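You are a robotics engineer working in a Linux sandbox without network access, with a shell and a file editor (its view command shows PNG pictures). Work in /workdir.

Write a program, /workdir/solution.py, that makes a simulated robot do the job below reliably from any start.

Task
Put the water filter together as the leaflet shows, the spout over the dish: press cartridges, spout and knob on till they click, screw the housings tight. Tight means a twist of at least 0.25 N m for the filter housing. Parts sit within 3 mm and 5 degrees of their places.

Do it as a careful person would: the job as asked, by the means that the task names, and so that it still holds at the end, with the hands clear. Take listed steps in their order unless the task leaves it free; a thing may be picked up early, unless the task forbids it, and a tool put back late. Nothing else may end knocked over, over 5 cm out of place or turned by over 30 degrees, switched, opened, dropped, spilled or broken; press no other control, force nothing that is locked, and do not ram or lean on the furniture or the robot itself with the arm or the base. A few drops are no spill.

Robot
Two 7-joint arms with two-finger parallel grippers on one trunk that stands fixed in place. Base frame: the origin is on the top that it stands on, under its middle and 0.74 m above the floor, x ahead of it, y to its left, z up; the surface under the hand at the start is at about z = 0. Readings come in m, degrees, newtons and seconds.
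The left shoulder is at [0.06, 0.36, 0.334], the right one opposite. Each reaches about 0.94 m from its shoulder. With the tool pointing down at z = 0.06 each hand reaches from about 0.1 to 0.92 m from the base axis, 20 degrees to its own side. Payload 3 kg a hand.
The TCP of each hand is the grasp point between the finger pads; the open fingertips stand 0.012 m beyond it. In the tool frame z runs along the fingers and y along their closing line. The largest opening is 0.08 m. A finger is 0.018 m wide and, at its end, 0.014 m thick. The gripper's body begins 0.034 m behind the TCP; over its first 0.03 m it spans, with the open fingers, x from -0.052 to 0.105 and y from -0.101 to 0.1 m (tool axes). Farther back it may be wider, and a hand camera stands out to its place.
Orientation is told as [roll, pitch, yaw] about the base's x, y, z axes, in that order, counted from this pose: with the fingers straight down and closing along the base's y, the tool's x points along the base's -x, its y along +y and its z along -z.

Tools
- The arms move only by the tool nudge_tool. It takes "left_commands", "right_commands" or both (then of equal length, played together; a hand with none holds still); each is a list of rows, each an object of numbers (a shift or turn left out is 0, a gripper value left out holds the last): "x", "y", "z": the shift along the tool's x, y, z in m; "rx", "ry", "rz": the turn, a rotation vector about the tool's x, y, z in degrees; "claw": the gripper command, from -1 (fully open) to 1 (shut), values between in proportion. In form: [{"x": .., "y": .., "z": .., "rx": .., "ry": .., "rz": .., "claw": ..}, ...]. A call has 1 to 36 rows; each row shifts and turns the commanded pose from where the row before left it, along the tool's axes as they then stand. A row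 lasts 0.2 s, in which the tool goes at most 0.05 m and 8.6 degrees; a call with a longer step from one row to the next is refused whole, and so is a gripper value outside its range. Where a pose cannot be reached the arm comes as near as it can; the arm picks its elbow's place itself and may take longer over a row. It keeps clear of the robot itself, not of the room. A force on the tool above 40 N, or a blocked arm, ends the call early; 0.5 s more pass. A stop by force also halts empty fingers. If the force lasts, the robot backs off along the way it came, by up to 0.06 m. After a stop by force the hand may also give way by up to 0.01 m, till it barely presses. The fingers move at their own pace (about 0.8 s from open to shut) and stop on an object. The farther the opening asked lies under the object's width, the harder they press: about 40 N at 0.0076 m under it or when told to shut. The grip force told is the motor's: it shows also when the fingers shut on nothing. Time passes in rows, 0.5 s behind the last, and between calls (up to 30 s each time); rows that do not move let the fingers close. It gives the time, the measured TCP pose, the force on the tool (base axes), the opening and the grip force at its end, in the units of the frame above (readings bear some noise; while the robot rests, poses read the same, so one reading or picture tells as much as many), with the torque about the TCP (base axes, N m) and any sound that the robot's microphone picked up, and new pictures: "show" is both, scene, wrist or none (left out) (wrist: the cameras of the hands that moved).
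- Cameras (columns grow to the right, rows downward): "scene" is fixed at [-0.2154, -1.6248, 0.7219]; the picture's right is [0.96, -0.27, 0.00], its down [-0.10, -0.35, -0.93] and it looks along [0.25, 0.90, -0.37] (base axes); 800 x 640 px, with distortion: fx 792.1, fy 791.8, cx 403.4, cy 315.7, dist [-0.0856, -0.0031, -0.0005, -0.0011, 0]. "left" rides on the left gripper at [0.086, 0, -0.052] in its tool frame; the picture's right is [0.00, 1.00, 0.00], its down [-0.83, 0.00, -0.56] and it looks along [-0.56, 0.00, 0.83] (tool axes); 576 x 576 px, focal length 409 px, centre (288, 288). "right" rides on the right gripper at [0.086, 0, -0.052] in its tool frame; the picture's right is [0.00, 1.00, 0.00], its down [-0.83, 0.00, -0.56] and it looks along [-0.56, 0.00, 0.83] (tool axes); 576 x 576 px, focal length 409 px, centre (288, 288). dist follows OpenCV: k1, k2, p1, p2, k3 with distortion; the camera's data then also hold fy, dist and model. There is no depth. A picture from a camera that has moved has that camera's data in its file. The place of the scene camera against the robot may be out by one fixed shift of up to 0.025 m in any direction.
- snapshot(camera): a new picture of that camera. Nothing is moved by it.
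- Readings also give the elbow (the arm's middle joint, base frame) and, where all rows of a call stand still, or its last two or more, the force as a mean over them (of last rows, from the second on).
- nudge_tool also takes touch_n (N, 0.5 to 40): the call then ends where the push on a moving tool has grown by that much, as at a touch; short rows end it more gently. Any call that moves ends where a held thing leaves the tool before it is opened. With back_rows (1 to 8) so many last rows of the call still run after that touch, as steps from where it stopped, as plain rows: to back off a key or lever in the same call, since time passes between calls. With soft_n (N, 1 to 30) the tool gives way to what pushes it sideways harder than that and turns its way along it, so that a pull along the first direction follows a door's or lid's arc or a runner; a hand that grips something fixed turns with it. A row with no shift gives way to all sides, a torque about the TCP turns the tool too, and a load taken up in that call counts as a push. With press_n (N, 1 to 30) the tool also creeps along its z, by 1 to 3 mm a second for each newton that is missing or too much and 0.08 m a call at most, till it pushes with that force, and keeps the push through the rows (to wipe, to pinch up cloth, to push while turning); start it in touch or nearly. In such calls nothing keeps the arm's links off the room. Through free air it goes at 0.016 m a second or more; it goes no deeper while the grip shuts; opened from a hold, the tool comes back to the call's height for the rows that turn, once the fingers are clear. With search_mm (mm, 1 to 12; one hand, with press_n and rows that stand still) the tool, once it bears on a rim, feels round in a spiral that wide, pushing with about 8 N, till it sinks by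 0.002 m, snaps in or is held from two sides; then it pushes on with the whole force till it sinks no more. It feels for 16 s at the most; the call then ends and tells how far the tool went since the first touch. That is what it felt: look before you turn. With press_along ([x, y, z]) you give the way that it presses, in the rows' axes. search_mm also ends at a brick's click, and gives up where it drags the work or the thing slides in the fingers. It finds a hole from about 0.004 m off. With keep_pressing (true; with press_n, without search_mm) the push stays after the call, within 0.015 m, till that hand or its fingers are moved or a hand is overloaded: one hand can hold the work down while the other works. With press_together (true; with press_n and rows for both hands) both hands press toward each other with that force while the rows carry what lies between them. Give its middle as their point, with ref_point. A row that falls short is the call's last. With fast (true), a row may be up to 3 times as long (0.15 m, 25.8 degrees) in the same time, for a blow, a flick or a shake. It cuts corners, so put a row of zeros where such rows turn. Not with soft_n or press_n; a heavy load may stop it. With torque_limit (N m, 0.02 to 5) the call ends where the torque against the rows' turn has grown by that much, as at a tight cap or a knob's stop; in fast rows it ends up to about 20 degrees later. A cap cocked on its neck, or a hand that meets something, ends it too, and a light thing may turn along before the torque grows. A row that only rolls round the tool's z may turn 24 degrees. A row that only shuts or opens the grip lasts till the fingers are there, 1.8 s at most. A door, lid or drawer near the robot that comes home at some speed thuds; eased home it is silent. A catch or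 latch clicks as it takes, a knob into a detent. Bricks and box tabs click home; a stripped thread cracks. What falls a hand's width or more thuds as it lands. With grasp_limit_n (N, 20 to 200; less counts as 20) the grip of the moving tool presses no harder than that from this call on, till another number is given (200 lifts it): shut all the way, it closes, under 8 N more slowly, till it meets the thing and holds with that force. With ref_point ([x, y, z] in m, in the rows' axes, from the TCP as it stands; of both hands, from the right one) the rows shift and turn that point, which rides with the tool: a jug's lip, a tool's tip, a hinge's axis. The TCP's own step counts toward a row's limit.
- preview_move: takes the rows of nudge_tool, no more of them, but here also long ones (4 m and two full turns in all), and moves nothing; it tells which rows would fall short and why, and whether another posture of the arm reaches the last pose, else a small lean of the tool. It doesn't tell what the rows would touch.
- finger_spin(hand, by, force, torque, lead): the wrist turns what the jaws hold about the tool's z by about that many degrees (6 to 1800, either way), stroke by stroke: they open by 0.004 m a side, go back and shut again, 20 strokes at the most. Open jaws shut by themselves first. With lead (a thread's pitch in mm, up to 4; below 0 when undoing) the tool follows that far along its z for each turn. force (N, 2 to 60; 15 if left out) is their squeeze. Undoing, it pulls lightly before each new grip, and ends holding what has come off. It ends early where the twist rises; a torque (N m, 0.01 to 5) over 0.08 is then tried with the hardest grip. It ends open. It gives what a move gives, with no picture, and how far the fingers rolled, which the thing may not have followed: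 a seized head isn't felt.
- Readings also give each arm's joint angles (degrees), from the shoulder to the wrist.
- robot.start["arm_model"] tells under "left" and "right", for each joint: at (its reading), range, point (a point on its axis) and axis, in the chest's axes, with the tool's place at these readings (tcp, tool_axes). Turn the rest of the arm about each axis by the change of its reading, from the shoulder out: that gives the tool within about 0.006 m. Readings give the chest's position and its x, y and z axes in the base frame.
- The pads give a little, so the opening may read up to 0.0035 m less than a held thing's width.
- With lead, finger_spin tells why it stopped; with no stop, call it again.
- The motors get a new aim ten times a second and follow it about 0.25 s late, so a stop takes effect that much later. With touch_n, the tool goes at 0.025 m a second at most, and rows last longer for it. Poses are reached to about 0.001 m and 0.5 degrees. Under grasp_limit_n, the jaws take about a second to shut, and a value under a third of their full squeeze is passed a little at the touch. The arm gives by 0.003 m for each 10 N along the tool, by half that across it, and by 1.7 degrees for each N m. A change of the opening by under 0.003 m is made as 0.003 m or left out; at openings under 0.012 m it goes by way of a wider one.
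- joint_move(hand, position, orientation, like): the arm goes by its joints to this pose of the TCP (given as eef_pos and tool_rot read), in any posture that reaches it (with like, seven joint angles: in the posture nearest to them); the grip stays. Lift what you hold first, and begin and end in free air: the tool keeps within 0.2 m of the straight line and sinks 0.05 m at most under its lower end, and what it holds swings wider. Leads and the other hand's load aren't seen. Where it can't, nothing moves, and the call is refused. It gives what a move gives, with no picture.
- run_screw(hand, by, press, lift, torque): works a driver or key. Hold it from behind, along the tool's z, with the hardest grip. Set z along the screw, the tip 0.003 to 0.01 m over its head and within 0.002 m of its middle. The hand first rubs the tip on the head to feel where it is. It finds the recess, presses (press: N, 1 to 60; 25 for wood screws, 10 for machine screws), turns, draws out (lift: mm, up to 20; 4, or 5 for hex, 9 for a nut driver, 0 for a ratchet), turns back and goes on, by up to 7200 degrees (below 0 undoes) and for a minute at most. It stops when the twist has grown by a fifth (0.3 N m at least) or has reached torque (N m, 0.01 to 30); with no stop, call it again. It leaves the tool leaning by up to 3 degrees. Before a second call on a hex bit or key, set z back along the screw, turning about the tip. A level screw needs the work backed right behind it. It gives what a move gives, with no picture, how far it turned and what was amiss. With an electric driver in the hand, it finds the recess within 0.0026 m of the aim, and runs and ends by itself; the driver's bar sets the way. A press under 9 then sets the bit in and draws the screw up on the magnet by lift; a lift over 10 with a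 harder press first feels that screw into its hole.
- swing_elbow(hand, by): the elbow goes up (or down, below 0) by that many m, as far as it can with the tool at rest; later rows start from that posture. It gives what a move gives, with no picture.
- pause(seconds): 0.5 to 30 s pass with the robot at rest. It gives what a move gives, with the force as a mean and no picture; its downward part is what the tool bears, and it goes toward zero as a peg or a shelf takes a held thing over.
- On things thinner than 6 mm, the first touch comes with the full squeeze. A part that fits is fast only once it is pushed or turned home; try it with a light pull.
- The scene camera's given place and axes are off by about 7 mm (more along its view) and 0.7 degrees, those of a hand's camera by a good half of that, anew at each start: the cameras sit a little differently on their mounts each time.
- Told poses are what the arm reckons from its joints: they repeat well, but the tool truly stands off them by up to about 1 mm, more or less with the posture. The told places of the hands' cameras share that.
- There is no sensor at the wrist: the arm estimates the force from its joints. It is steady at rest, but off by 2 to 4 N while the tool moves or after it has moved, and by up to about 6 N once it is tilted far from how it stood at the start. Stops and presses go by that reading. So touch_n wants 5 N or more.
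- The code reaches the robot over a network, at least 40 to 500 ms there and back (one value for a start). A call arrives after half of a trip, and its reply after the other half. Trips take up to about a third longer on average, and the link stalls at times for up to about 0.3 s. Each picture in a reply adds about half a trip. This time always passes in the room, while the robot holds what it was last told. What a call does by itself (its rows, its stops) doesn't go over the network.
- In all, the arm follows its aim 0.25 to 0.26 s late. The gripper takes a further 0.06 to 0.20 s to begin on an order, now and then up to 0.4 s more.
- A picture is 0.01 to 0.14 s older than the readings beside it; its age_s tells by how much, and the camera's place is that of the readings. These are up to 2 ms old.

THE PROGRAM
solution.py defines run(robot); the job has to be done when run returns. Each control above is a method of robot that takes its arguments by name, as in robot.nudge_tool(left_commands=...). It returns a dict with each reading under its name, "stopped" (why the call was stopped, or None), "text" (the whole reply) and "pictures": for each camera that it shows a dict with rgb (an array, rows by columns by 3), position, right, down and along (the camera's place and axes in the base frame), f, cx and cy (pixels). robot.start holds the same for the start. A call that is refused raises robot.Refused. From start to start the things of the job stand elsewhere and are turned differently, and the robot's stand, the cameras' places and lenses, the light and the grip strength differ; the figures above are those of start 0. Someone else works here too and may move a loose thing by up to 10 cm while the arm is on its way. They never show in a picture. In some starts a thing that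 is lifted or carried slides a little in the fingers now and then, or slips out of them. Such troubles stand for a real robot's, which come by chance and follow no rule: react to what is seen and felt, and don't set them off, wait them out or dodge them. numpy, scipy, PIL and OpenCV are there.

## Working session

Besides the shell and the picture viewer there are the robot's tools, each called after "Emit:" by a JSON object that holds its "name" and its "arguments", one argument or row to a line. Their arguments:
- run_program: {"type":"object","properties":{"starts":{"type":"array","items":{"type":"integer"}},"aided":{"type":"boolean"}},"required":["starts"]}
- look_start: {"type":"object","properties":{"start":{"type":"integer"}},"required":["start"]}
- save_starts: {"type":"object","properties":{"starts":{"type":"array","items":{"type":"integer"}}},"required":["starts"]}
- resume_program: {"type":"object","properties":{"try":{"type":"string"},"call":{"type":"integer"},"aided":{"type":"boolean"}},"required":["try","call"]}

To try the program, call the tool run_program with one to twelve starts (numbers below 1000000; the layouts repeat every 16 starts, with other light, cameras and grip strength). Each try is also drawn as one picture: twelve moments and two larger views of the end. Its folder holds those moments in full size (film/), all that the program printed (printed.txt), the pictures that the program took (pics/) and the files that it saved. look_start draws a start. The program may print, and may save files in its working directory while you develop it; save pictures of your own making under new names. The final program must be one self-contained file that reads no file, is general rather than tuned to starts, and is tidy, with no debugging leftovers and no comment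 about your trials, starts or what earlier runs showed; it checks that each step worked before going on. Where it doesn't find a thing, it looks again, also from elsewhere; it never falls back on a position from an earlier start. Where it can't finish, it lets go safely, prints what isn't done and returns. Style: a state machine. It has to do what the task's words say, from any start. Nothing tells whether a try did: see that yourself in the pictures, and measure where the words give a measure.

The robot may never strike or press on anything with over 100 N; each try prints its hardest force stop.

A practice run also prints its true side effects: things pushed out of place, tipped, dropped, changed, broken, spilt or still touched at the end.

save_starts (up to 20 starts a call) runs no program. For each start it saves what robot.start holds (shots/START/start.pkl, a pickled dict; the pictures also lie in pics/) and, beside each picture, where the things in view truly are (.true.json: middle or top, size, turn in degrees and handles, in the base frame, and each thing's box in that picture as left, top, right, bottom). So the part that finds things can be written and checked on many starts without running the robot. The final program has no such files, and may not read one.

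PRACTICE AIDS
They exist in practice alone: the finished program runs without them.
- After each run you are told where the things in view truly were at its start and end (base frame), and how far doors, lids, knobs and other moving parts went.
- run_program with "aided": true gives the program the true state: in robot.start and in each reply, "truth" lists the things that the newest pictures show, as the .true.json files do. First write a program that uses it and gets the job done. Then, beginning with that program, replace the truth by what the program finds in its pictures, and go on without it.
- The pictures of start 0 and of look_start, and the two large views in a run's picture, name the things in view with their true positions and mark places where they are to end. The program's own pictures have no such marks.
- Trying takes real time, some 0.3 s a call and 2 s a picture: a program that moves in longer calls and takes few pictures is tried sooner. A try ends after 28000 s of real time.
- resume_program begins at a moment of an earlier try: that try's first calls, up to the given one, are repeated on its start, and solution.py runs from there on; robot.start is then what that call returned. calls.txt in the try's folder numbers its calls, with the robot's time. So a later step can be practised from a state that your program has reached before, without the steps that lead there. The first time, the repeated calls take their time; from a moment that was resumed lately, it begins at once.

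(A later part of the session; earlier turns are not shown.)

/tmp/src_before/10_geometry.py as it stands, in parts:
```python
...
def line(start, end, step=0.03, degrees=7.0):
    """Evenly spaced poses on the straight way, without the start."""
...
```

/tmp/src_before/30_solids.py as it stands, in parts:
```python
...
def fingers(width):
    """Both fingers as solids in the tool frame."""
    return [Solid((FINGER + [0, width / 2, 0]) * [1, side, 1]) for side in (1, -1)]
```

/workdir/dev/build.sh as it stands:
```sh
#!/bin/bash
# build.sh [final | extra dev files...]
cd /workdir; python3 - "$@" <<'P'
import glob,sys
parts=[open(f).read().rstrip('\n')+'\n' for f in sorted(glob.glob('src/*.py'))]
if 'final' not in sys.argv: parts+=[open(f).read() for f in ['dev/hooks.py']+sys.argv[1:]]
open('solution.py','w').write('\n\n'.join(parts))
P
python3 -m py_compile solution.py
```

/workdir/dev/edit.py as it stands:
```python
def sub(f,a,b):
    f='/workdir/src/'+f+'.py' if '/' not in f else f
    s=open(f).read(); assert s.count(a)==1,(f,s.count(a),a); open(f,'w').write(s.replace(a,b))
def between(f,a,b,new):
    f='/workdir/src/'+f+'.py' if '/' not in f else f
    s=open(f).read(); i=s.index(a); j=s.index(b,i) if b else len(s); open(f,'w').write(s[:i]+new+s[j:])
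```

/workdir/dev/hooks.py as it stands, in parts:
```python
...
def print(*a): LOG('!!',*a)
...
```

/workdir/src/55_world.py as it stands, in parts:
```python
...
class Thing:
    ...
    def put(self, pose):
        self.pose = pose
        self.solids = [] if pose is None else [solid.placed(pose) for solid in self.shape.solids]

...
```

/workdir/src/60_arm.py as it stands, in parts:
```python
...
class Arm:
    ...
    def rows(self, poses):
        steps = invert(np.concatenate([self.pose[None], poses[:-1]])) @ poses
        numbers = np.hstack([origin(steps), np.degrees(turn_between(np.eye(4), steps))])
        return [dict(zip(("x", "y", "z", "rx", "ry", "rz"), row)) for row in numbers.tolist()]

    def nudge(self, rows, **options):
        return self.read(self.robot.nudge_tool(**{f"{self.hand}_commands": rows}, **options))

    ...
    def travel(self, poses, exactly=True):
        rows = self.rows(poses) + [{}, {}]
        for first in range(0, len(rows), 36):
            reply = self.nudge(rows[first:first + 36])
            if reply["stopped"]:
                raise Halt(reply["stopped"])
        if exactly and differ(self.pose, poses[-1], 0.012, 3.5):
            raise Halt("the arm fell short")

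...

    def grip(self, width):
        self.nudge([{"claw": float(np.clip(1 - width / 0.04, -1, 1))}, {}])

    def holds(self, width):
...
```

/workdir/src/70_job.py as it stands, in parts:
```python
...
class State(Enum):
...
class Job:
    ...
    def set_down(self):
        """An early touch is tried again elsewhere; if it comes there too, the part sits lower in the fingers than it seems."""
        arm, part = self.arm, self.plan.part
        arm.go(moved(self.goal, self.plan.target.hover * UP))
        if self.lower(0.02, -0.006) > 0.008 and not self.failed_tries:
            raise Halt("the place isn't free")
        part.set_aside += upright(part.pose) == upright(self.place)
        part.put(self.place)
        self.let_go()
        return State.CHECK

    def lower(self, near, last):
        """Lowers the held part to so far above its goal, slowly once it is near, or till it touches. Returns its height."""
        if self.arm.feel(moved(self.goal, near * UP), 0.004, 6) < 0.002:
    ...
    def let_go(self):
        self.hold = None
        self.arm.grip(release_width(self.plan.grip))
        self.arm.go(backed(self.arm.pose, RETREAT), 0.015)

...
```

```bash
cd /workdir; cat dev/lg.sh; for s in 0 3; do echo "== $s"; bash dev/lg.sh 027_start$s | cut -c1-420; done
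```

```text
#!/bin/bash
# lg.sh run : compact log; only the plans that had something odd
python3 - "$@" <<'P'
import sys,glob,re
full='-a' in sys.argv
for a in sys.argv[1:]:
  if a=='-a': continue
  for d in sorted(glob.glob(f'/workdir/runs/{a}*')):
    t=open(d+'/log.txt').read(); blocks=re.split(r'\n(?=PLAN|NO PLAN|END)',t); print('==',d.split('/')[-1],len(blocks)-2,'plans',blocks[-1].strip()[:40])
    for b in blocks:
        odd='!!' in b or 'REVIEW' in b or 'Traceback' in b or 'limit' in b or 'blocked' in b or 'push' in b[:20] or 'search' in b or 'heard: th' in b or 'missing [\'' in b
        odd=odd or any(float(x)<0.4 for x in re.findall(r'(?<!base) sup ([\d.]+)',b)) or any(max(map(abs,map(float,x.split()[:2])))>2.6 for x in re.findall(r'truth-fit \(([^)]*)\)',b))
        if odd or full: print('\n'.join(l[:190] for l in b.strip().split('\n') if full or not re.match(r'\s+(width|hop err|press \d+  h|heard: snap|stopped: the twist|stopped: .*it sank)|RECOVER',l)))
P
== 0
== 027_start0 29 plans END clock 1703 real 1210
PLAN 301s right black cartridge at [0.325 0.125 0.017] grip z16 tilt 90 -> lie
   v33 appro d(1.0 0.4 -0.0) turn 0 sup 0.96 truth-fit (-1.4 0.3 -0.1)
   stopped: stopped in row 6 (right hand): the held thing left the tool; the commanded pose is now the measured one
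   heard: thud
!! Setback: stopped in row 6 (right hand): the held thing left the tool; the commanded pose is now the measured one
   (v34 in carry)
LOOK_AGAIN
PLAN 347s right black cartridge at [0.39  0.161 0.017] grip z55 tilt 60 -> up
!! hop off 7.0
   v38 appro d(2.4 0.1 0.0) turn 0 sup 0.61 truth-fit (-1.3 0.0 -0.1)
   v39 fit black d(0.4 -0.2 -0.1) rot[0 0 0] sup 0.35 truth-fit (0.5 0.5 2.2)
   feel off (1.4 0.5 4.0)
   v40 check d(0.6 0.9 -0.0) turn 0 sup 0.80 truth-fit (0.4 1.0 0.5)
PLAN 464s right white cartridge at [0.348 0.202 0.017] grip z69 tilt 60 -> up
   v47 appro d(0.8 0.7 0.0) turn 0 sup 0.64 truth-fit (-0.9 -0.7 -0.1)
   stopped: stopped in row 5 (right hand): the held thing left the tool; the commanded pose is now the measured one
!! Setback: stopped in row 5 (right hand): the held thing left the tool; the commanded pose is now the measured one
   (v48 in grasp)
LOOK_AGAIN
PLAN 790s right housing at [0.19  0.039 0.049] grip z92 tilt 0 -> seat
   v70 appro d(0.1 1.6 -0.0) turn 0 sup 0.79 truth-fit (1.3 -0.6 0.0)
   stopped: stopped in row 7 (right hand): the held thing left the tool; the commanded pose is now the measured one
   heard: thud
!! Setback: stopped in row 7 (right hand): the held thing left the tool; the commanded pose is now the measured one
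   (v71 in carry)
LOOK_AGAIN
PLAN 1003s left housing at [0.505 0.273 0.028] grip z82 tilt 60 -> up
   v81 appro d(-0.6 0.0 0.0) turn 0 sup 0.88 truth-fit (-0.1 -0.3 -0.2)
   stopped: stopped in row 7 (left hand): the held thing left the tool; the commanded pose is now the measured one
   heard: thud
!! Setback: stopped in row 7 (left hand): the held thing left the tool; the commanded pose is now the measured one
   (v82 in carry)
LOOK_AGAIN
PLAN 1106s left housing at [0.431 0.3   0.049] grip z92 tilt 0 -> seat
   v89 appro d(-0.7 -0.8 0.0) turn 0 sup 0.01 truth-fit (-83.9 -33.0 0.0)
!! Setback: the housing isn't where it was
   (v90 in approach)
LOOK_AGAIN
PLAN 1275s left housing at [0.082 0.22  0.028] grip z8 tilt 150 -> lie
   v97 appro d(1.0 -0.3 -0.0) turn 0 sup 0.87 truth-fit (-1.2 0.6 -0.2)
   stopped: stopped in row 6 (left hand): the held thing left the tool; the commanded pose is now the measured one
   heard: thud
!! Setback: stopped in row 6 (left hand): the held thing left the tool; the commanded pose is now the measured one
   (v98 in carry)
LOOK_AGAIN
PLAN 1376s right spout at [ 0.419 -0.09   0.075] grip z125 tilt 0 -> up
   v105 appro d(-1.6 1.1 -0.0) turn 0 sup 0.77 truth-fit (1.1 -0.9 -0.2)
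   v106 fit spout d(1.0 -0.8 -1.3) rot[ 0 -1  0] sup 0.90 truth-fit (-0.1 -1.2 0.2)
   feel off (0.6 -0.3 15.3)
!! Setback: the place isn't free
   (v107 in set_down)
   v108 fit spout d(-0.3 0.5 7.2) rot[0 0 0] sup 0.86 truth-fit (-0.8 1.0 -2.2)
   feel off (-0.2 -0.1 8.1)
   v109 check d(-0.3 0.2 -0.0) turn 0 sup 0.77 truth-fit (0.1 -1.1 -0.2)
PLAN 1602s left knob at [ 0.267 -0.135  0.013] grip z19 tilt 10 -> seat
   v119 appro d(0.6 -0.0 0.0) turn 0 sup 0.77 truth-fit (-0.4 -0.2 -0.0)
   v120 fit knob d(-0.2 0.0 -1.0) rot[ 0 -1  0] sup 0.77 truth-fit (0.1 -0.2 -0.3)
   feel off (-0.0 0.6 13.8)
   press 10 {'search_mm': 4} h 2.0  touch: [-0.0003, 0.0003, -0.0098]
   stopped: stopped in row 4 (left hand): the force on the tool passed its limit at 40 N (the readings are from after the stop); the commanded pose is now the measured one
   v121 seatfit check knob d(0.5 -0.8 0.9) turn 0.2 s 0.72
   v122 seatfit review knob d(0.8 -0.2 -0.4) turn 0.2 s 0.81
   v122 seatfit review dish d(0.6 -0.2 -0.4) turn 0.2 s 0.85
   v122 seatfit review spout d(0.8 -0.3 -0.5) turn 0.5 s 0.61
LEAVE
== 3
== 027_start3 30 plans END clock 1807 real 1274
PLAN 215s right seal ring at [0.127 0.106 0.004] grip z16 tilt 0 -> seat
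   v27 appro d(1.6 -0.8 0.0) turn 0 sup 0.96 truth-fit (-0.6 0.1 -0.0)
   stopped: stopped in row 5 (right hand): the held thing left the tool; the commanded pose is now the measured one
!! Setback: stopped in row 5 (right hand): the held thing left the tool; the commanded pose is now the measured one
   (v28 in grasp)
LOOK_AGAIN
PLAN 515s left black cartridge at [0.59  0.311 0.042] grip z52 tilt 0 -> seat
   v47 appro d(-0.3 -1.1 -0.0) turn 0 sup 0.81 truth-fit (-0.5 0.3 0.5)
   v48 fit black d(-0.2 -0.4 -0.1) rot[ 0 -1  0] sup 0.87 truth-fit (0.2 0.9 -0.4)
   feel off (0.4 -1.0 12.4)
   stopped: stopped in row 3 (left hand): the force on the tool passed its limit at 40 N (the readings are from after the stop); the commanded pose is now the measured one
   v49 seatfit check black d(0.6 -1.2 0.0) turn 0.4 s 0.65
PLAN 997s left housing at [0.217 0.305 0.028] grip z8 tilt 150 -> lie
   v71 appro d(1.0 0.9 -0.0) turn 0 sup 0.78 truth-fit (-0.7 -2.0 -0.2)
   stopped: stopped in row 6 (left hand): the held thing left the tool; the commanded pose is now the measured one
!! Setback: stopped in row 6 (left hand): the held thing left the tool; the commanded pose is now the measured one
   (v72 in grasp)
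LOOK_AGAIN
PLAN 1082s right housing at [0.39  0.271 0.028] grip z82 tilt 60 -> up
   v79 appro d(-0.8 -0.3 -0.0) turn 0 sup 0.90 truth-fit (-0.2 -0.6 -0.2)
   stopped: stopped in row 8 (right hand): the held thing left the tool; the commanded pose is now the measured one
   heard: thud
!! Setback: stopped in row 8 (right hand): the held thing left the tool; the commanded pose is now the measured one
   (v80 in carry)
LOOK_AGAIN
PLAN 1142s right housing at [0.391 0.26  0.028] grip z82 tilt 60 -> up
   v84 appro d(-0.6 -0.5 0.0) turn 0 sup 0.91 truth-fit (-0.7 -0.3 -0.2)
   stopped: stopped in row 5 (right hand): the held thing left the tool; the commanded pose is now the measured one
!! Setback: stopped in row 5 (right hand): the held thing left the tool; the commanded pose is now the measured one
   (v85 in grasp)
LOOK_AGAIN
PLAN 1394s right spout at [ 0.3   -0.185  0.008] grip z54 tilt 80 -> lie
   v98 appro d(1.1 2.2 -0.0) turn 0 sup 0.72 truth-fit (-0.1 -0.8 0.7)
   v99 fit spout d(-2.3 0.1 2.3) rot[ 0 -1  0] sup 0.72 truth-fit (-0.5 -2.7 4.3)
   feel off (-0.4 -0.3 3.0)
   v100 check d(-1.0 -2.1 -0.0) turn 0 sup 0.76 truth-fit (-0.4 -1.0 0.7)
PLAN 1477s right spout at [ 0.377 -0.511  0.075] grip z125 tilt 0 -> seat
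   v104 appro d(1.5 0.3 0.0) turn 0 sup 0.62 truth-fit (0.3 0.0 -0.2)
   stopped: stopped in row 14 (right hand): the held thing left the tool; the commanded pose is now the measured one
!! Setback: stopped in row 14 (right hand): the held thing left the tool; the commanded pose is now the measured one
   (v105 in carry)
LOOK_AGAIN
PLAN 1532s right spout at [ 0.316 -0.5    0.008] grip z105 tilt 70 -> up
   v109 appro d(0.9 0.1 0.0) turn 0 sup 0.76 truth-fit (0.5 -0.9 1.7)
   stopped: stopped in row 27 (right hand): the held thing left the tool; the commanded pose is now the measured one
!! Setback: stopped in row 27 (right hand): the held thing left the tool; the commanded pose is now the measured one
   (v110 in carry)
LOOK_AGAIN
PLAN 1623s right spout at [ 0.351 -0.506  0.075] grip z125 tilt 0 -> seat
!! hop off 9.0
   v117 appro d(0.9 0.3 0.0) turn 0 sup 0.65 truth-fit (-0.4 -0.4 -0.2)
   v118 fit spout d(0.5 0.1 -0.2) rot[0 0 0] sup 0.70 truth-fit (-0.7 0.5 -0.7)
   v118 fit base d(0.8 0.1 0.0) rot[0 0 0] sup 0.95 
   feel off (0.5 0.4 3.5)
   v119 seatfit check spout d(1.3 -0.4 1.1) turn 0.6 s 0.63
PLAN 1690s left knob at [ 0.103 -0.225  0.013] grip z19 tilt 20 -> seat
   v120 appro d(-0.3 0.3 0.0) turn 0 sup 0.97 truth-fit (0.6 -0.8 -0.0)
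   v121 fit knob d(0.3 -0.1 1.6) rot[ 0 -3  0] sup 0.73 truth-fit (0.3 -0.5 -0.4)
   feel off (-0.7 -0.0 13.3)
   press 10 {'search_mm': 4} h 1.6  touch: [-0.0003, 0.0003, 0.0003]
   v122 seatfit check knob d(-0.1 -0.4 0.6) turn 0.2 s 0.88
   v123 seatfit review knob d(0.3 -0.3 0.4) turn 0.2 s 0.81
   v123 seatfit review dish d(0.1 0.1 1.1) turn 0.2 s 0.87
   v123 seatfit review spout d(0.1 -0.3 0.1) turn 0.7 s 0.59
LEAVE
```

```bash
cd /workdir; for s in 1/ 2 11 12; do bash dev/lg.sh 027_start$s | cut -c1-220 | grep -v seatfit; done
```

```text
== 027_start2 24 plans END clock 1387 real 1001
PLAN 252s push left black cartridge at [0.492 0.196 0.017] [ 0.015  0.19  -0.   ] [-0.23  0.12 -0.97]
   v30 appro d(0.7 -0.9 -0.0) turn 0 sup 0.72 truth-fit (-0.8 0.3 -0.1)
   feel off (0.5 -0.5 -0.2)
LOOK_AGAIN
PLAN 310s push left green cartridge at [0.499 0.04  0.017] [ 0.    -0.211 -0.   ] [ 0.  0. -1.]
   v34 appro d(0.3 -0.7 -0.0) turn 0 sup 0.66 truth-fit (-0.1 0.4 -0.1)
   orient green 0.00
   feel off (-0.2 -0.5 -0.4)
LOOK_AGAIN
PLAN 372s left black cartridge at [0.482 0.373 0.017] grip z69 tilt 60 -> up
   v38 appro d(0.0 -0.1 -0.0) turn 0 sup 0.80 truth-fit (0.4 -0.4 -0.1)
   v39 fit black d(-1.1 -0.8 -0.8) rot[0 1 0] sup 0.30 truth-fit (-0.9 0.8 -0.1)
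   feel off (-0.5 -0.1 6.8)
   v40 check d(0.7 -1.9 -0.0) turn 0 sup 0.83 truth-fit (-0.7 1.5 0.5)
PLAN 667s right housing at [0.344 0.265 0.028] grip z49 tilt 75 -> up
   v59 appro d(0.5 -3.9 -0.0) turn 7 sup 0.01 truth-fit (9.4 72.4 -0.2)
!! Setback: the housing isn't where it was
   (v60 in approach)
LOOK_AGAIN
== 027_start11 26 plans END clock 1442 real 1069
PLAN 261s right green cartridge at [0.332 0.079 0.042] grip z69 tilt 48 -> up
   v33 appro d(-0.6 0.5 -0.0) turn 0 sup 1.00 truth-fit (-0.1 -0.6 0.5)
   stopped: stopped in row 8 (right hand): the held thing left the tool; the commanded pose is now the measured one
!! Setback: stopped in row 8 (right hand): the held thing left the tool; the commanded pose is now the measured one
   (v34 in carry)
LOOK_AGAIN
PLAN 388s push left white cartridge at [ 0.328 -0.006  0.017] [-0.01   0.131  0.   ] [ 0.17  0.2  -0.97]
   v41 appro d(0.2 -0.2 -0.0) turn 0 sup 0.74 truth-fit (-0.7 -0.1 -0.1)
   feel off (1.5 -0.3 0.8)
LOOK_AGAIN
PLAN 641s right green cartridge at [0.555 0.264 0.017] grip z42 tilt 60 -> up
!! hop off 7.0
!! Setback: row 1 steps farther than a row can; nothing moved
   (v63 in approach)
PLAN 666s right green cartridge at [0.555 0.264 0.017] grip z69 tilt 60 -> up
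   v64 appro d(1.5 -1.0 -0.0) turn 0 sup 0.89 truth-fit (-1.8 -0.0 -0.1)
   stopped: stopped in row 4 (right hand): the held thing left the tool; the commanded pose is now the measured one
!! Setback: stopped in row 4 (right hand): the held thing left the tool; the commanded pose is now the measured one
   (v65 in carry)
LOOK_AGAIN
PLAN 1363s right knob at [ 0.549 -0.43   0.013] grip z19 tilt 10 -> seat
   v99 appro d(0.1 0.0 0.0) turn 0 sup 0.83 truth-fit (-0.6 0.1 -0.0)
   v100 fit knob d(-0.8 0.2 -0.1) rot[0 0 0] sup 0.66 truth-fit (0.6 -1.4 0.4)
   feel off (0.1 -0.3 14.4)
   press 10 {'search_mm': 4} h 0.6  touch: [-0.0005, 0.0009, -0.0116]
LEAVE
== 027_start12 25 plans END clock 1337 real 965
PLAN 127s left seal ring at [ 0.293 -0.167  0.004] grip z16 tilt 0 -> seat
   v21 appro d(-0.2 -0.4 0.0) turn 0 sup 0.95 truth-fit (0.7 0.3 -0.0)
!! Setback: the seal ring isn't in the fingers
   (v22 in grasp)
LOOK_AGAIN
PLAN 436s left white cartridge at [0.389 0.39  0.043] grip z52 tilt 0 -> seat
   v47 appro d(0.1 -0.3 0.0) turn 0 sup 0.71 truth-fit (-0.6 0.7 0.5)
   v48 fit white d(0.0 0.3 -0.2) rot[ 0 -1  0] sup 0.89 truth-fit (-0.3 0.4 0.7)
   feel off (0.5 -0.5 11.8)
   stopped: stopped in row 8 (left hand): the force on the tool passed its limit at 40 N (the readings are from after the stop); the commanded pose is now the measured one
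PLAN 1071s right spout at [ 0.615 -0.407  0.075] grip z125 tilt 0 -> seat
   v83 appro d(0.2 0.3 0.0) turn 0 sup 0.73 truth-fit (0.3 -1.1 -0.2)
   stopped: stopped in row 7 (right hand): the held thing left the tool; the commanded pose is now the measured one
!! Setback: stopped in row 7 (right hand): the held thing left the tool; the commanded pose is now the measured one
   (v84 in grasp)
LOOK_AGAIN
PLAN 1121s right spout at [ 0.678 -0.35   0.008] grip z20 tilt 90 -> lie
   v88 appro d(0.9 1.4 0.0) turn 0 sup 0.89 truth-fit (-1.5 -1.6 1.7)
   v89 fit spout d(1.2 -0.0 -4.8) rot[ 0 -3  0] sup 0.60 truth-fit (-1.6 -0.6 -3.4)
   feel off (0.5 0.3 7.7)
   v90 check d(2.0 2.0 -0.0) turn 0 sup 0.64 truth-fit (-2.8 -1.8 0.7)Traceback (most recent call last):
  File "<stdin>", line 6, in <module>
NotADirectoryError: [Errno 20] Not a directory: '/workdir/runs/027_start1/calls.txt/log.txt'
```

View /workdir/runs/027_start3/film.png

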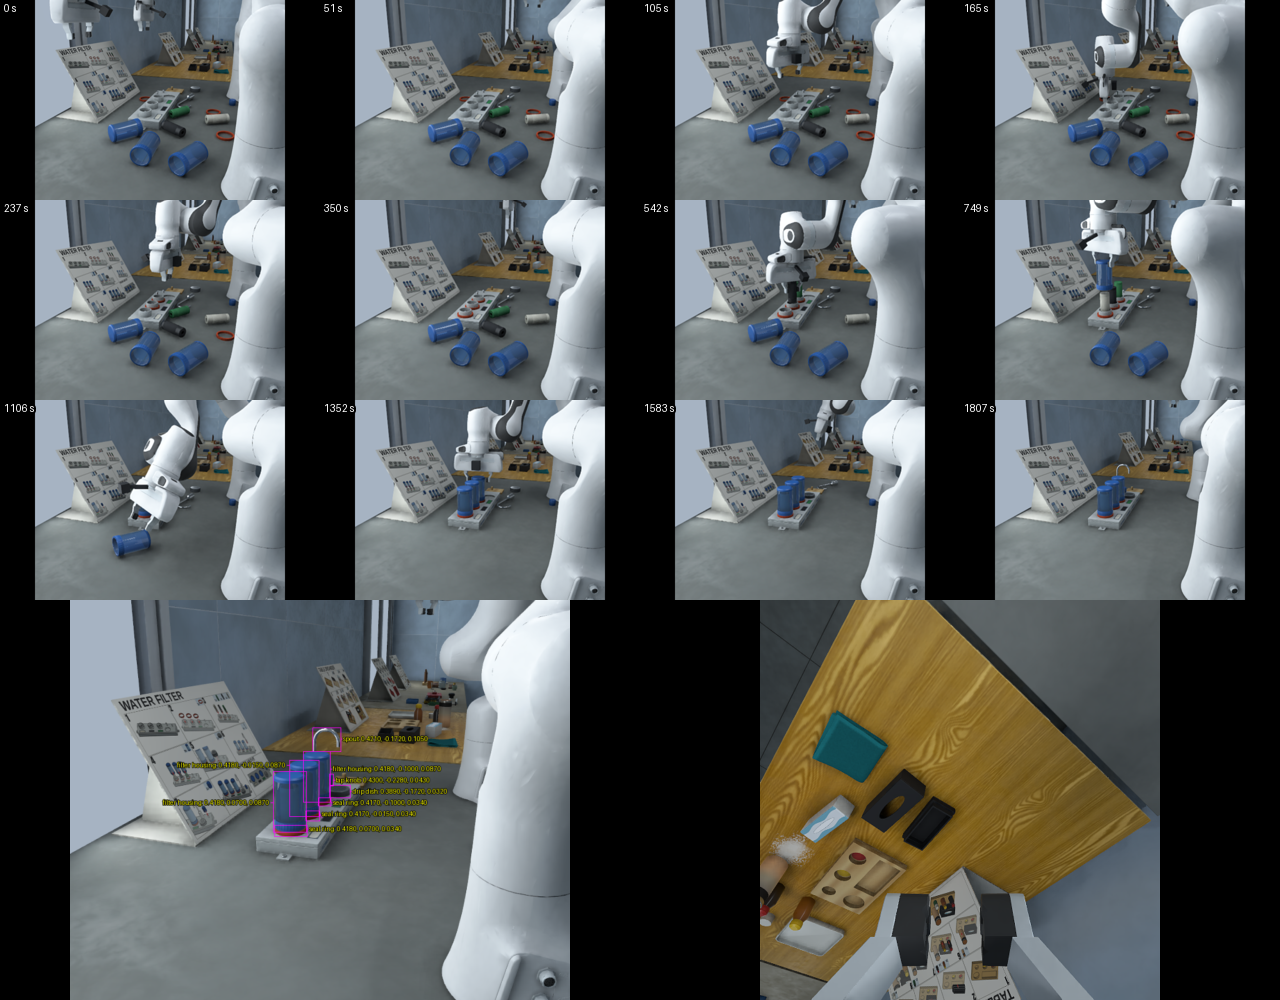

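```bash
cd /workdir; python3 - <<'P'
import sys; sys.path.insert(0,'dev')
from edit import *
sub('60_arm',"""        rows = self.rows(poses) + [{}, {}]
""","""        rows = self.rows(np.concatenate([line(self.pose, poses[0], 0.048, 8.4), poses[1:]])) + [{}, {}]
""")
P
dev/build.sh; bash dev/lg.sh 027_start1 2>&1| head -30 | cut -c1-200; ls v | head -50; grep -n "hop off" -B3 -A3 runs/027_start11/log.txt | cut -c1-160; grep -n joint_move runs/027_start11/calls.txt | head
```

```text
== 027_start1 23 plans END clock 1190 real 889
PLAN 945s left spout at [ 0.443 -0.26   0.015] grip z105 tilt 70 -> up
   v75 appro d(0.3 -0.8 -0.0) turn 2 sup 0.52 truth-fit (-2.4 1.8 1.0)
   v76 fit spout d(-1.2 -0.6 -1.8) rot[0 2 0] sup 0.72 truth-fit (0.8 1.1 0.5)
   feel off (-0.4 0.5 6.4)
   v77 check d(1.6 -7.5 0.0) turn 0 sup 0.35 truth-fit (45.4 -3.7 -0.2)
PLAN 979s left spout at [0.432 0.319 0.075] grip z125 tilt 0 -> seat
   v78 appro d(1.7 -0.4 0.0) turn 0 sup 0.20 truth-fit (23.7 8.7 50.8)
!! Setback: the spout isn't where it was
   (v79 in approach)
LOOK_AGAIN
   heard: thud
PLAN 1120s left knob at [0.274 0.018 0.013] grip z19 tilt 10 -> seat
   v91 appro d(0.2 -0.7 -0.0) turn 0 sup 0.78 truth-fit (0.1 1.1 -0.0)
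   v92 fit knob d(-0.0 -0.2 0.3) rot[ 0 -1  0] sup 0.77 truth-fit (0.5 -1.3 0.2)
   feel off (-0.2 0.4 13.5)
   press 10 {'search_mm': 4} h 1.5  touch: [-0.0003, 0.0, -0.0098]
   v93 seatfit check knob d(0.1 -0.0 1.0) turn 0.3 s 0.75
   v94 seatfit review knob d(0.2 -0.0 -0.5) turn 0.2 s 0.74
   v94 seatfit review dish d(0.8 -0.7 -0.2) turn 1.1 s 0.89
   v94 seatfit review spout d(0.5 -0.3 0.1) turn 0.3 s 0.58
LEAVE
== 027_start11 26 plans END clock 1442 real 1069
PLAN 261s right green cartridge at [0.332 0.079 0.042] grip z69 tilt 48 -> up
   v33 appro d(-0.6 0.5 -0.0) turn 0 sup 1.00 truth-fit (-0.1 -0.6 0.5)
   stopped: stopped in row 8 (right hand): the held thing left the tool; the commanded pose is now the measured one
!! Setback: stopped in row 8 (right hand): the held thing left the tool; the commanded pose is now the measured one
   (v34 in carry)
LOOK_AGAIN
PLAN 388s push left white cartridge at [ 0.328 -0.006  0.017] [-0.01   0.131  0.   ] [ 0.17  0.2  -0.97]
a.png
b.png
lay0.png
lay1.png
lay2.png
lay3.png
sc0.png
sc1.png
sc2.png
sc3.png
91-   v62 check d(5.3 13.8 -0.0) turn 1 sup 0.78 truth-fit (-0.3 -1.0 -0.1)
92-PLAN 641s right green cartridge at [0.555 0.264 0.017] grip z42 tilt 60 -> up
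93-   hop err 0.0
94:!! hop off 7.0
95-!! Setback: row 1 steps farther than a row can; nothing moved
96-   (v63 in approach)
97-RECOVER
53:53 115.5 s joint_move
54:54 117.4 s joint_move
313:313 659.8 s joint_move
314:314 662.0 s joint_move
338:338 701.7 s joint_move
339:339 704.0 s joint_move
340:340 707.0 s joint_move
376:376 773.8 s joint_move
377:377 776.1 s joint_move
378:378 778.2 s joint_move
```

```bash
cd /workdir; python3 dev/rv.py 027_start1 76 77 78 79; cat dev/rv.py | head -40; grep -n "PLAN 945s" -A22 runs/027_start1/log.txt | cut -c1-150
```

```text
import sys; sys.path.insert(0,'/workdir/dev')
from lib import *
import pickle
def rundir(r): return glob.glob(f'/workdir/runs/{r}*')[0]
def getview(r,n):
    d=pickle.load(open(rundir(r)+'/view%03d.pkl'%n,'rb')); p=dict(d['pic']); p['rgb']=cv2.imdecode(p['rgb'],cv2.IMREAD_COLOR)
    c=Camera(); c.error=d['error']; c.calibrated=True; v=View(p,c,d['tool'],d['width']); v.d=d
    W=World()
    for t,P,k in zip(W.things,d['things'],d['seats']): t.put(P); t.seat=None if k is None else W.seats[k]
    part=None if d['part'] is None else W.things[d['part']]
    if d['hold'] is not None: part.put(d['tool']@invert(d['hold']))
    return v,W,part
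def getplanner(r,n):
    v,W,part=getview(r,n)
    class R: start=pickle.load(open(rundir(r)+'/start.pkl','rb'))
    arms=[Arm(R,h) for h in('left','right')]
    for a,(p,q) in zip(arms,v.d['arms']): a.pose,a.posture=p,q
    return v,W,part,arms,Planner(W,arms)
def dots(v,shape,pose,solids,im,col=(0,255,255)):
    for q in visible_outline(v,shape,pose,solids)[1]: cv2.circle(im,tuple(np.round(q*16).astype(int)),12,col,-1,cv2.LINE_AA,4)
if __name__=='__main__':
    ims=[]
    for a in sys.argv[2:]:
        r,n=a.split(':') if ':' in a else (sys.argv[1],a); v,W,part=getview(r,int(n)); im=v.rgb[...,::-1].copy()
        if part is not None and part.pose is not None: dots(v,part.shape,part.pose,W.solids(part),im)
        im=cv2.flip(im,-1) if 0 else im; cv2.putText(im,n+' '+v.d['state'],(5,20),0,0.7,(0,0,255),2); ims.append(im)
    tile(ims,3 if len(ims)!=4 else 2)
131:PLAN 945s left spout at [ 0.443 -0.26   0.015] grip z105 tilt 70 -> up
132-   v75 appro d(0.3 -0.8 -0.0) turn 2 sup 0.52 truth-fit (-2.4 1.8 1.0)
133-   width 0.0072
134-   v76 fit spout d(-1.2 -0.6 -1.8) rot[0 2 0] sup 0.72 truth-fit (0.8 1.1 0.5)
135-   feel off (-0.4 0.5 6.4)
136-   v77 check d(1.6 -7.5 0.0) turn 0 sup 0.35 truth-fit (45.4 -3.7 -0.2)
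137-PLAN 979s left spout at [0.432 0.319 0.075] grip z125 tilt 0 -> seat
138-   v78 appro d(1.7 -0.4 0.0) turn 0 sup 0.20 truth-fit (23.7 8.7 50.8)
139-!! Setback: the spout isn't where it was
140-   (v79 in approach)
141-LOOK_AGAIN
142-   hop err 0.0
143-   heard: thud
144-   hop err 0.0
145-PLAN 1011s right spout at [0.313 0.283 0.008] grip z90 tilt 80 -> up
146-   hop err 1.0
147-   hop err 3.0
148-   v83 appro d(1.9 3.5 -0.0) turn 2 sup 0.81 truth-fit (-1.1 0.6 1.7)
149-   width 0.0072
150-   v84 fit spout d(0.2 0.9 -1.1) rot[-1 -1  0] sup 0.77 truth-fit (0.6 0.5 0.6)
151-   feel off (-0.9 0.3 5.8)
152-   v85 check d(-0.6 -0.4 -0.0) turn 0 sup 0.71 truth-fit (-0.2 0.4 -0.2)
153-PLAN 1060s left spout at [ 0.273 -0.09   0.075] grip z125 tilt 0 -> seat
```

View /workdir/v/a.png

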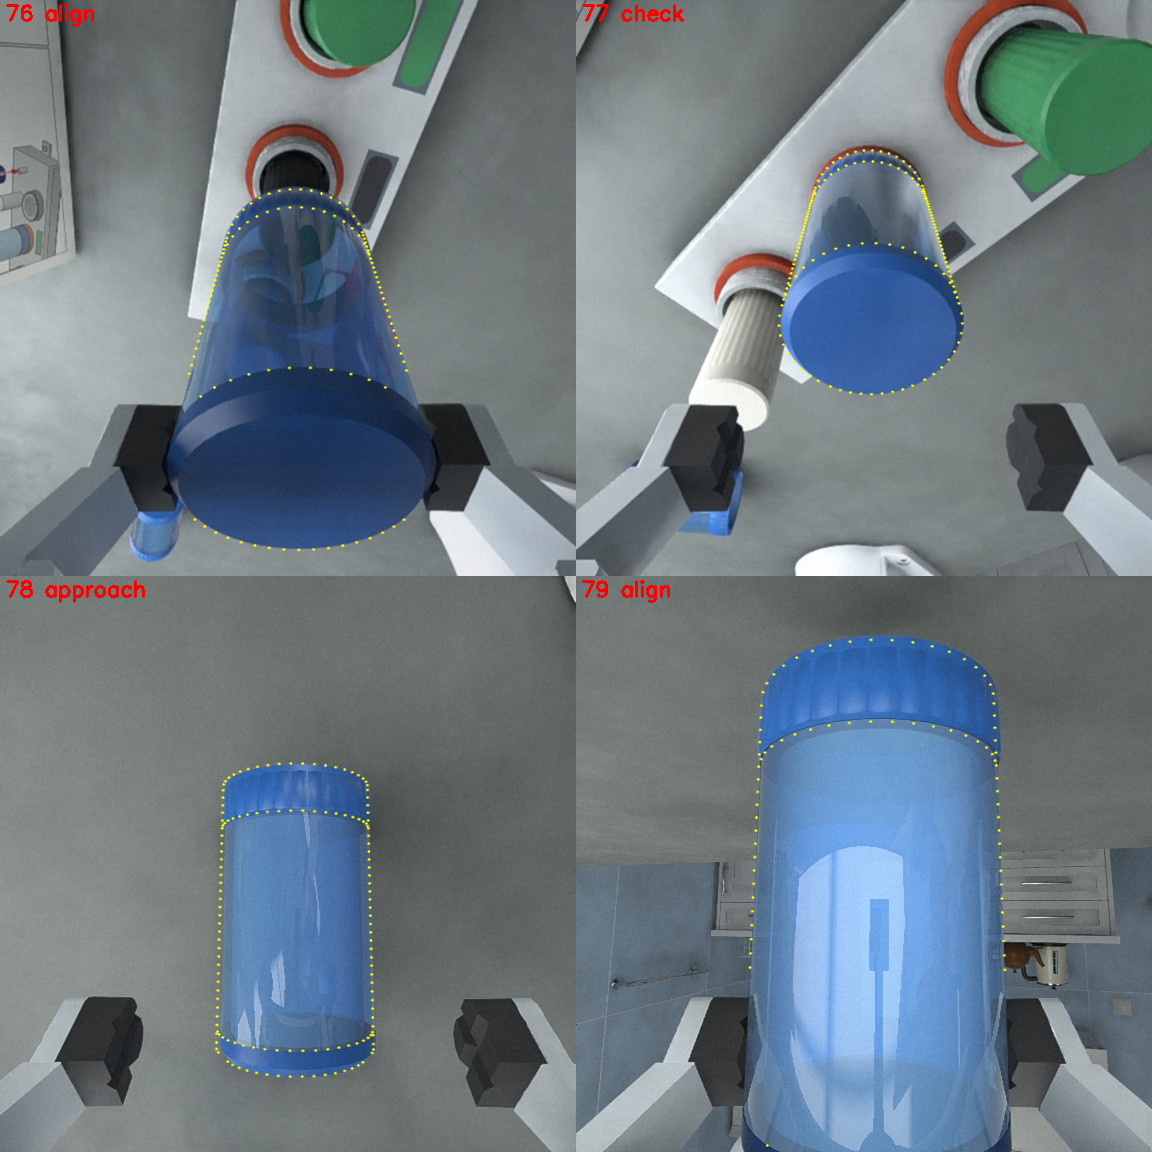

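```bash
cd /workdir; sed -i "s#^def rundir(r): .*#def rundir(r): return sorted(glob.glob(f'/workdir/runs/{r}*'),key=len)[0]#" dev/rv.py
sed -i "s#for d in sorted(glob.glob(f'/workdir/runs/{a}\*')):#for d in (glob.glob(f'/workdir/runs/{a}') or sorted(glob.glob(f'/workdir/runs/{a}*'))):#" dev/lg.sh; python3 dev/rv.py 027_start1 76 77 78 79
```

```text
(no output)
```

View /workdir/v/a.png

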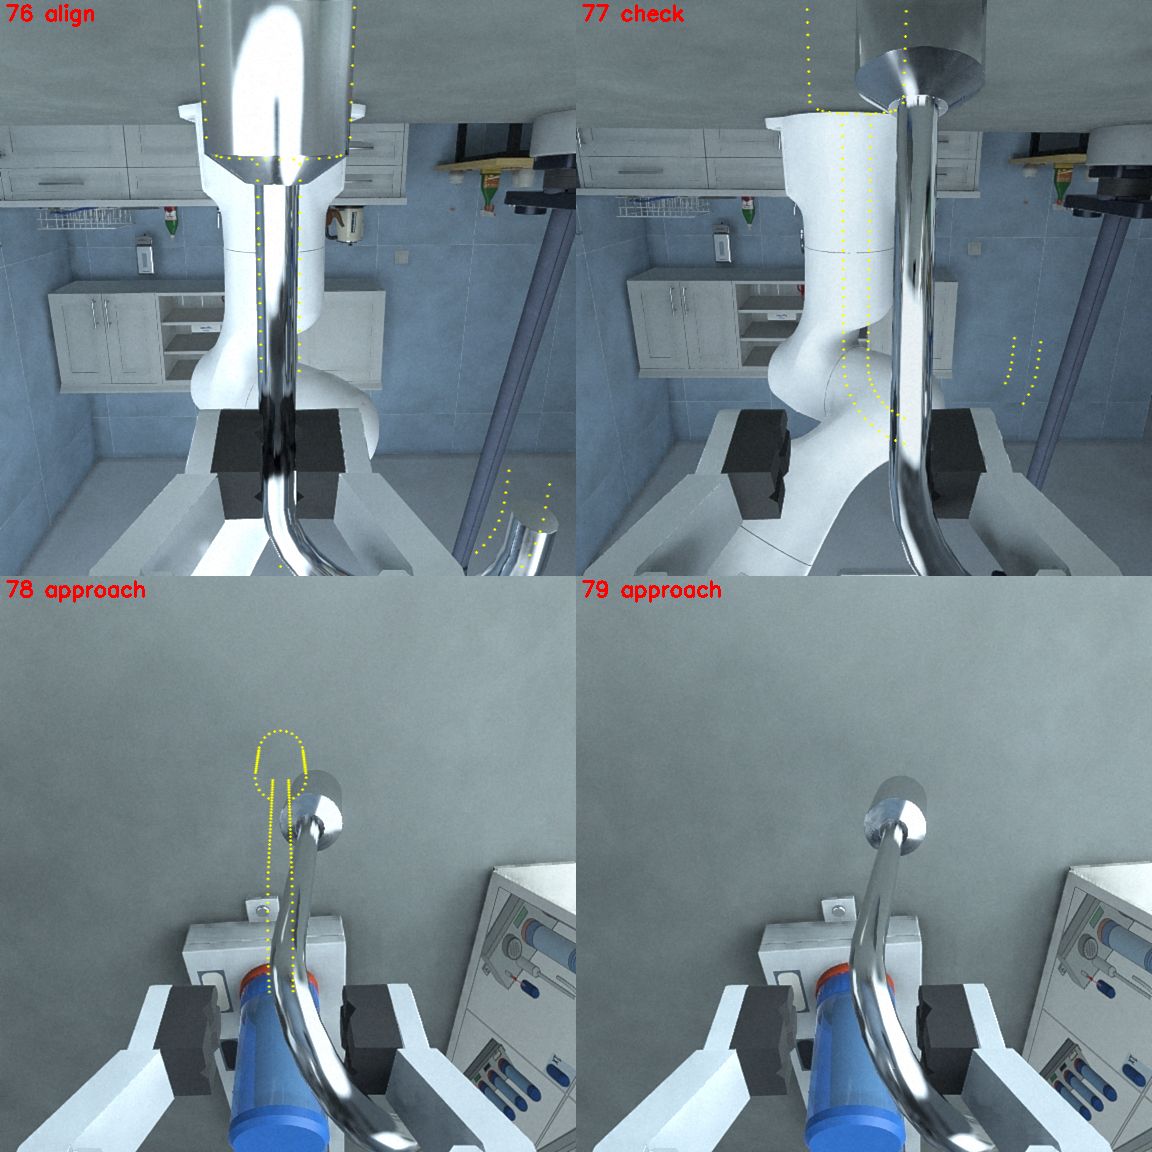

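```bash
cd /workdir; awk '$2>955 && $2<990' runs/027_start1/calls.txt | cut -c1-200; ls runs/027_start1 | grep -v view; cat dev/x_drop.py
```

```text
404 957.9 s nudge_tool
405 959.4 s nudge_tool
406 961.4 s nudge_tool
407 961.7 s preview_move
408 968.9 s nudge_tool
409 969.0 s snapshot
410 970.3 s nudge_tool
411 971.8 s nudge_tool
412 975.6 s nudge_tool
413 977.0 s nudge_tool
414 978.8 s nudge_tool
415 978.9 s snapshot
416 980.9 s nudge_tool
417 981.0 s preview_move
418 986.8 s nudge_tool
419 986.9 s snapshot
420 987.2 s snapshot
421 987.4 s preview_move
422 989.6 s nudge_tool
calls.txt
film
film.png
log.txt
pics
printed.txt
solution.py
start.pkl
# lets each kind of part slip once, right over its seat
_dropped=set(); _al=Job.align
def _align(self):
    st=_al(self); sh=self.plan.part.shape; key='cart' if sh in CARTRIDGES else sh.name
    if st is State.FIT and key not in _dropped:
        _dropped.add(key); self.arm.go(moved(self.goal,self.plan.target.seat.hover*(0.9 if sh is HOUSING else 0.6)*UP))
        LOG('!! INJECT drop',key); self.arm.grip(self.plan.grip.width+0.005); self.arm.grip(0); raise Halt('left the tool')
    return st
Job.align=_align
```

```bash
cd /workdir; cat > solution.py <<'P'
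import numpy as np, cv2
def run(robot):
    def show(tag,r):
        s=robot.snapshot(camera='left'); cv2.imwrite('x_%s.png'%tag,np.asarray(s['pictures']['left']['rgb'],np.uint8)[...,::-1])
        T=s['truth']; T=T['things'] if isinstance(T,dict) else T
        t=[t for t in T if t['name']=='spout']
        print(tag,r['left_eef_pos'],r['left_tool_rot'],r['left_force'],r['left_wrist_torque'],r['left_width'],[(x['centre'],x.get('size')) for x in t])
    show('a',robot.start)
    show('b',robot.nudge_tool(left_commands=[{'claw':1-0.032/0.04},{}]))
    show('c',robot.pause(seconds=1))
    for i in range(3): show('d%d'%i,robot.nudge_tool(left_commands=[{'z':-0.0125},{}]))
P
```

```text
(no output)
```

Emit:
{"name": "resume_program", "arguments": {
  "try": "027_start1",
  "call": 412,
  "aided": true
}}

```text
start 1: the program ran to its end; ended at 983 s after 11 calls; force stops 0; side effects: wf spout is still touched; picture: runs/028_start1/film.png
truly, at the start (base frame, m): seal ring middle [0.292, 0.124, 0.004], turned 83.0 degrees; seal ring middle [0.157, 0.012, 0.004], turned -34.0 degrees; drip dish middle [0.188, -0.243, 0.01], turned -17.0 degrees; sediment cartridge middle [0.362, 0.441, 0.017], turned -44.0 degrees; filter housing middle [0.54, 0.433, 0.028], turned 37.0 degrees; carbon cartridge middle [0.532, 0.186, 0.017], turned 49.0 degrees; filter housing middle [0.231, 0.337, 0.028], turned -122.0 degrees; mineral cartridge middle [0.513, 0.118, 0.017], turned -173.0 degrees; filter housing middle [0.407, 0.317, 0.028], turned 147.0 degrees; spout middle [0.441, -0.259, 0.016], turned 103.0 degrees; tap knob middle [0.274, 0.018, 0.013], turned 118.0 degrees; leaflet middle [0.669, 0.04, 0.133], turned -90.0 degrees
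truly, at the end (base frame, m): seal ring middle [0.417, 0.085, 0.034], turned 85.0 degrees; seal ring middle [0.417, 0.17, 0.034], turned 1.0 degrees; seal ring middle [0.418, -0.001, 0.034], turned -31.0 degrees; drip dish middle [0.39, -0.072, 0.032], turned -75.0 degrees; filter housing middle [0.418, 0.0, 0.087], turned -137.0 degrees; filter housing middle [0.418, 0.085, 0.087], turned 180.0 degrees; filter housing middle [0.418, 0.17, 0.087], turned -121.0 degrees; spout middle [0.458, 0.322, 0.072], turned 21.0 degrees; tap knob middle [0.274, 0.018, 0.013], turned 118.0 degrees; leaflet middle [0.669, 0.04, 0.133], turned -90.0 degrees
a [0.4308, 0.3496, 0.1042] [-1.9, -71.7, -177.9] [-3.2, 0.2, 1.0] [0.05, -0.16, 0.21] 0.0072 [([0.431, 0.328, 0.076], [0.026, 0.073, 0.15])]
b [0.4308, 0.3496, 0.1042] [-1.9, -71.7, -177.9] [-3.1, 0.2, 0.7] [0.05, -0.19, 0.21] 0.0324 [([0.441, 0.32, 0.073], [0.026, 0.073, 0.15])]
c [0.4308, 0.3496, 0.1042] [-1.9, -71.7, -177.9] [-2.9, 0.1, 0.7] [0.06, -0.19, 0.2] 0.0324 [([0.441, 0.32, 0.073], [0.026, 0.073, 0.15])]
d0 [0.4428, 0.3492, 0.1075] [-1.8, -71.7, -177.9] [-3.1, 0.9, -0.1] [0.02, -0.13, 0.16] 0.0324 [([0.444, 0.32, 0.073], [0.026, 0.073, 0.15])]
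d1 [0.4545, 0.349, 0.1114] [-1.9, -71.7, -177.9] [-3.7, 0.3, -0.2] [-0.02, 0.0, 0.15] 0.0324 [([0.45, 0.32, 0.073], [0.026, 0.073, 0.15])]
d2 [0.4664, 0.3493, 0.116] [-1.8, -71.7, -177.9] [-3.6, 0.9, 0.2] [0.11, -0.2, 0.2] 0.0324 [([0.458, 0.322, 0.072], [0.026, 0.073, 0.15])]
```

```bash
cd /workdir; cat > solution.py <<'P'
import numpy as np, cv2
def run(robot):
    def show(tag,r):
        s=robot.snapshot(camera='left'); cv2.imwrite('x_%s.png'%tag,np.asarray(s['pictures']['left']['rgb'],np.uint8)[...,::-1])
        T=s['truth']; T=T['things'] if isinstance(T,dict) else T
        t=[t for t in T if t['name']=='spout']
        print(tag,r['clock'],r['left_eef_pos'],r['left_force'],r['left_width'],[(x['centre']) for x in t])
    show('a',robot.start)
    show('b',robot.nudge_tool(left_commands=[{'claw':1-0.012/0.04},{}]))
    show('c',robot.pause(seconds=1))
    show('d',robot.nudge_tool(left_commands=[{'claw':1-0.032/0.04},{}]))
    show('e',robot.pause(seconds=1))
    show('f',robot.nudge_tool(left_commands=[{'z':-0.0125}]*4+[{}]))
P
```

```text
(no output)
```

Emit:
{"name": "resume_program", "arguments": {
  "try": "027_start1",
  "call": 412,
  "aided": true
}}

```text
start 1: the program ran to its end; ended at 985 s after 11 calls; force stops 0; side effects: none; picture: runs/029_start1/film.png
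truly, at the start (base frame, m): seal ring middle [0.292, 0.124, 0.004], turned 83.0 degrees; seal ring middle [0.157, 0.012, 0.004], turned -34.0 degrees; drip dish middle [0.188, -0.243, 0.01], turned -17.0 degrees; sediment cartridge middle [0.362, 0.441, 0.017], turned -44.0 degrees; filter housing middle [0.54, 0.433, 0.028], turned 37.0 degrees; carbon cartridge middle [0.532, 0.186, 0.017], turned 49.0 degrees; filter housing middle [0.231, 0.337, 0.028], turned -122.0 degrees; mineral cartridge middle [0.513, 0.118, 0.017], turned -173.0 degrees; filter housing middle [0.407, 0.317, 0.028], turned 147.0 degrees; spout middle [0.441, -0.259, 0.016], turned 103.0 degrees; tap knob middle [0.274, 0.018, 0.013], turned 118.0 degrees; leaflet middle [0.669, 0.04, 0.133], turned -90.0 degrees
truly, at the end (base frame, m): seal ring middle [0.417, 0.085, 0.034], turned 85.0 degrees; seal ring middle [0.417, 0.17, 0.034], turned 1.0 degrees; seal ring middle [0.418, -0.001, 0.034], turned -31.0 degrees; drip dish middle [0.39, -0.072, 0.032], turned -75.0 degrees; filter housing middle [0.418, 0.0, 0.087], turned -137.0 degrees; filter housing middle [0.418, 0.085, 0.087], turned 180.0 degrees; filter housing middle [0.418, 0.17, 0.087], turned -121.0 degrees; spout middle [0.435, 0.327, 0.075], turned 17.0 degrees; tap knob middle [0.274, 0.018, 0.013], turned 118.0 degrees; leaflet middle [0.669, 0.04, 0.133], turned -90.0 degrees
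a 975.6 [0.4308, 0.3496, 0.1042] [-3.2, 0.2, 1.0] 0.0072 [[0.431, 0.328, 0.076]]
b 977.4 [0.4308, 0.3496, 0.1042] [-3.1, 0.1, 0.8] 0.0122 [[0.435, 0.327, 0.075]]
c 979.2 [0.4308, 0.3496, 0.1042] [-3.2, 0.3, 0.7] 0.0122 [[0.435, 0.327, 0.075]]
d 980.7 [0.4308, 0.3496, 0.1042] [-3.0, 0.2, 0.7] 0.0324 [[0.435, 0.327, 0.075]]
e 982.5 [0.4308, 0.3496, 0.1042] [-3.0, 0.1, 0.5] 0.0324 [[0.435, 0.327, 0.075]]
f 984.3 [0.4786, 0.349, 0.1197] [-3.2, 0.3, -0.1] 0.0324 [[0.435, 0.327, 0.075]]
```

```bash
cd /workdir; python3 - <<'P'
import sys; sys.path.insert(0,'dev')
from edit import *
sub('60_arm','''    def grip(self, width):
        self.nudge([{"claw": float(np.clip(1 - width / 0.04, -1, 1))}, {}])
''','''    def grip(self, width, seconds=0.2):
        """Opens or shuts the fingers, and waits so long."""
        self.nudge([{"claw": float(np.clip(1 - width / 0.04, -1, 1))}] + [{}] * round(seconds / 0.2))
''')
sub('70_job','''        part.put(self.place)
        self.let_go()
        return State.CHECK

    def lower''','''        part.put(self.place)
        arm.grip(max(self.plan.grip.width + 0.004, 0.012), 1.6)  # The part stops rocking between the fingers.
        self.let_go()
        return State.CHECK

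    def lower''')
P
sed -i 's/_wrap(Arm,.grip.,lambda s,r,w: /_wrap(Arm,"grip",lambda s,r,w,*a: /' dev/hooks.py
dev/build.sh; python3 dev/rv.py 027_start12 21 22 23; grep -n "PLAN 127s" -A12 runs/027_start12/log.txt | cut -c1-150
```

```text
5:PLAN 127s left seal ring at [ 0.293 -0.167  0.004] grip z16 tilt 0 -> seat
6-   v21 appro d(-0.2 -0.4 0.0) turn 0 sup 0.95 truth-fit (0.7 0.3 -0.0)
7-   width 0.0000
8-!! Setback: the seal ring isn't in the fingers
9-   (v22 in grasp)
10-RECOVER
11-LOOK_AGAIN
12-PLAN 173s right seal ring at [ 0.513 -0.265  0.004] grip z16 tilt 0 -> seat
13-   v26 appro d(-0.7 0.7 0.0) turn 0 sup 0.88 truth-fit (0.3 -1.1 -0.0)
14-   width 0.0052
15-   v27 fit seal  d(-0.7 -0.2 0.3) rot[0 0 0] sup 0.97 truth-fit (0.4 -1.4 -0.3)
16-   feel off (-0.5 -0.4 -0.2)
17-   v28 check d(-0.7 -0.5 0.0) turn 0 sup 0.97 truth-fit (-0.4 -0.1 0.0)
```

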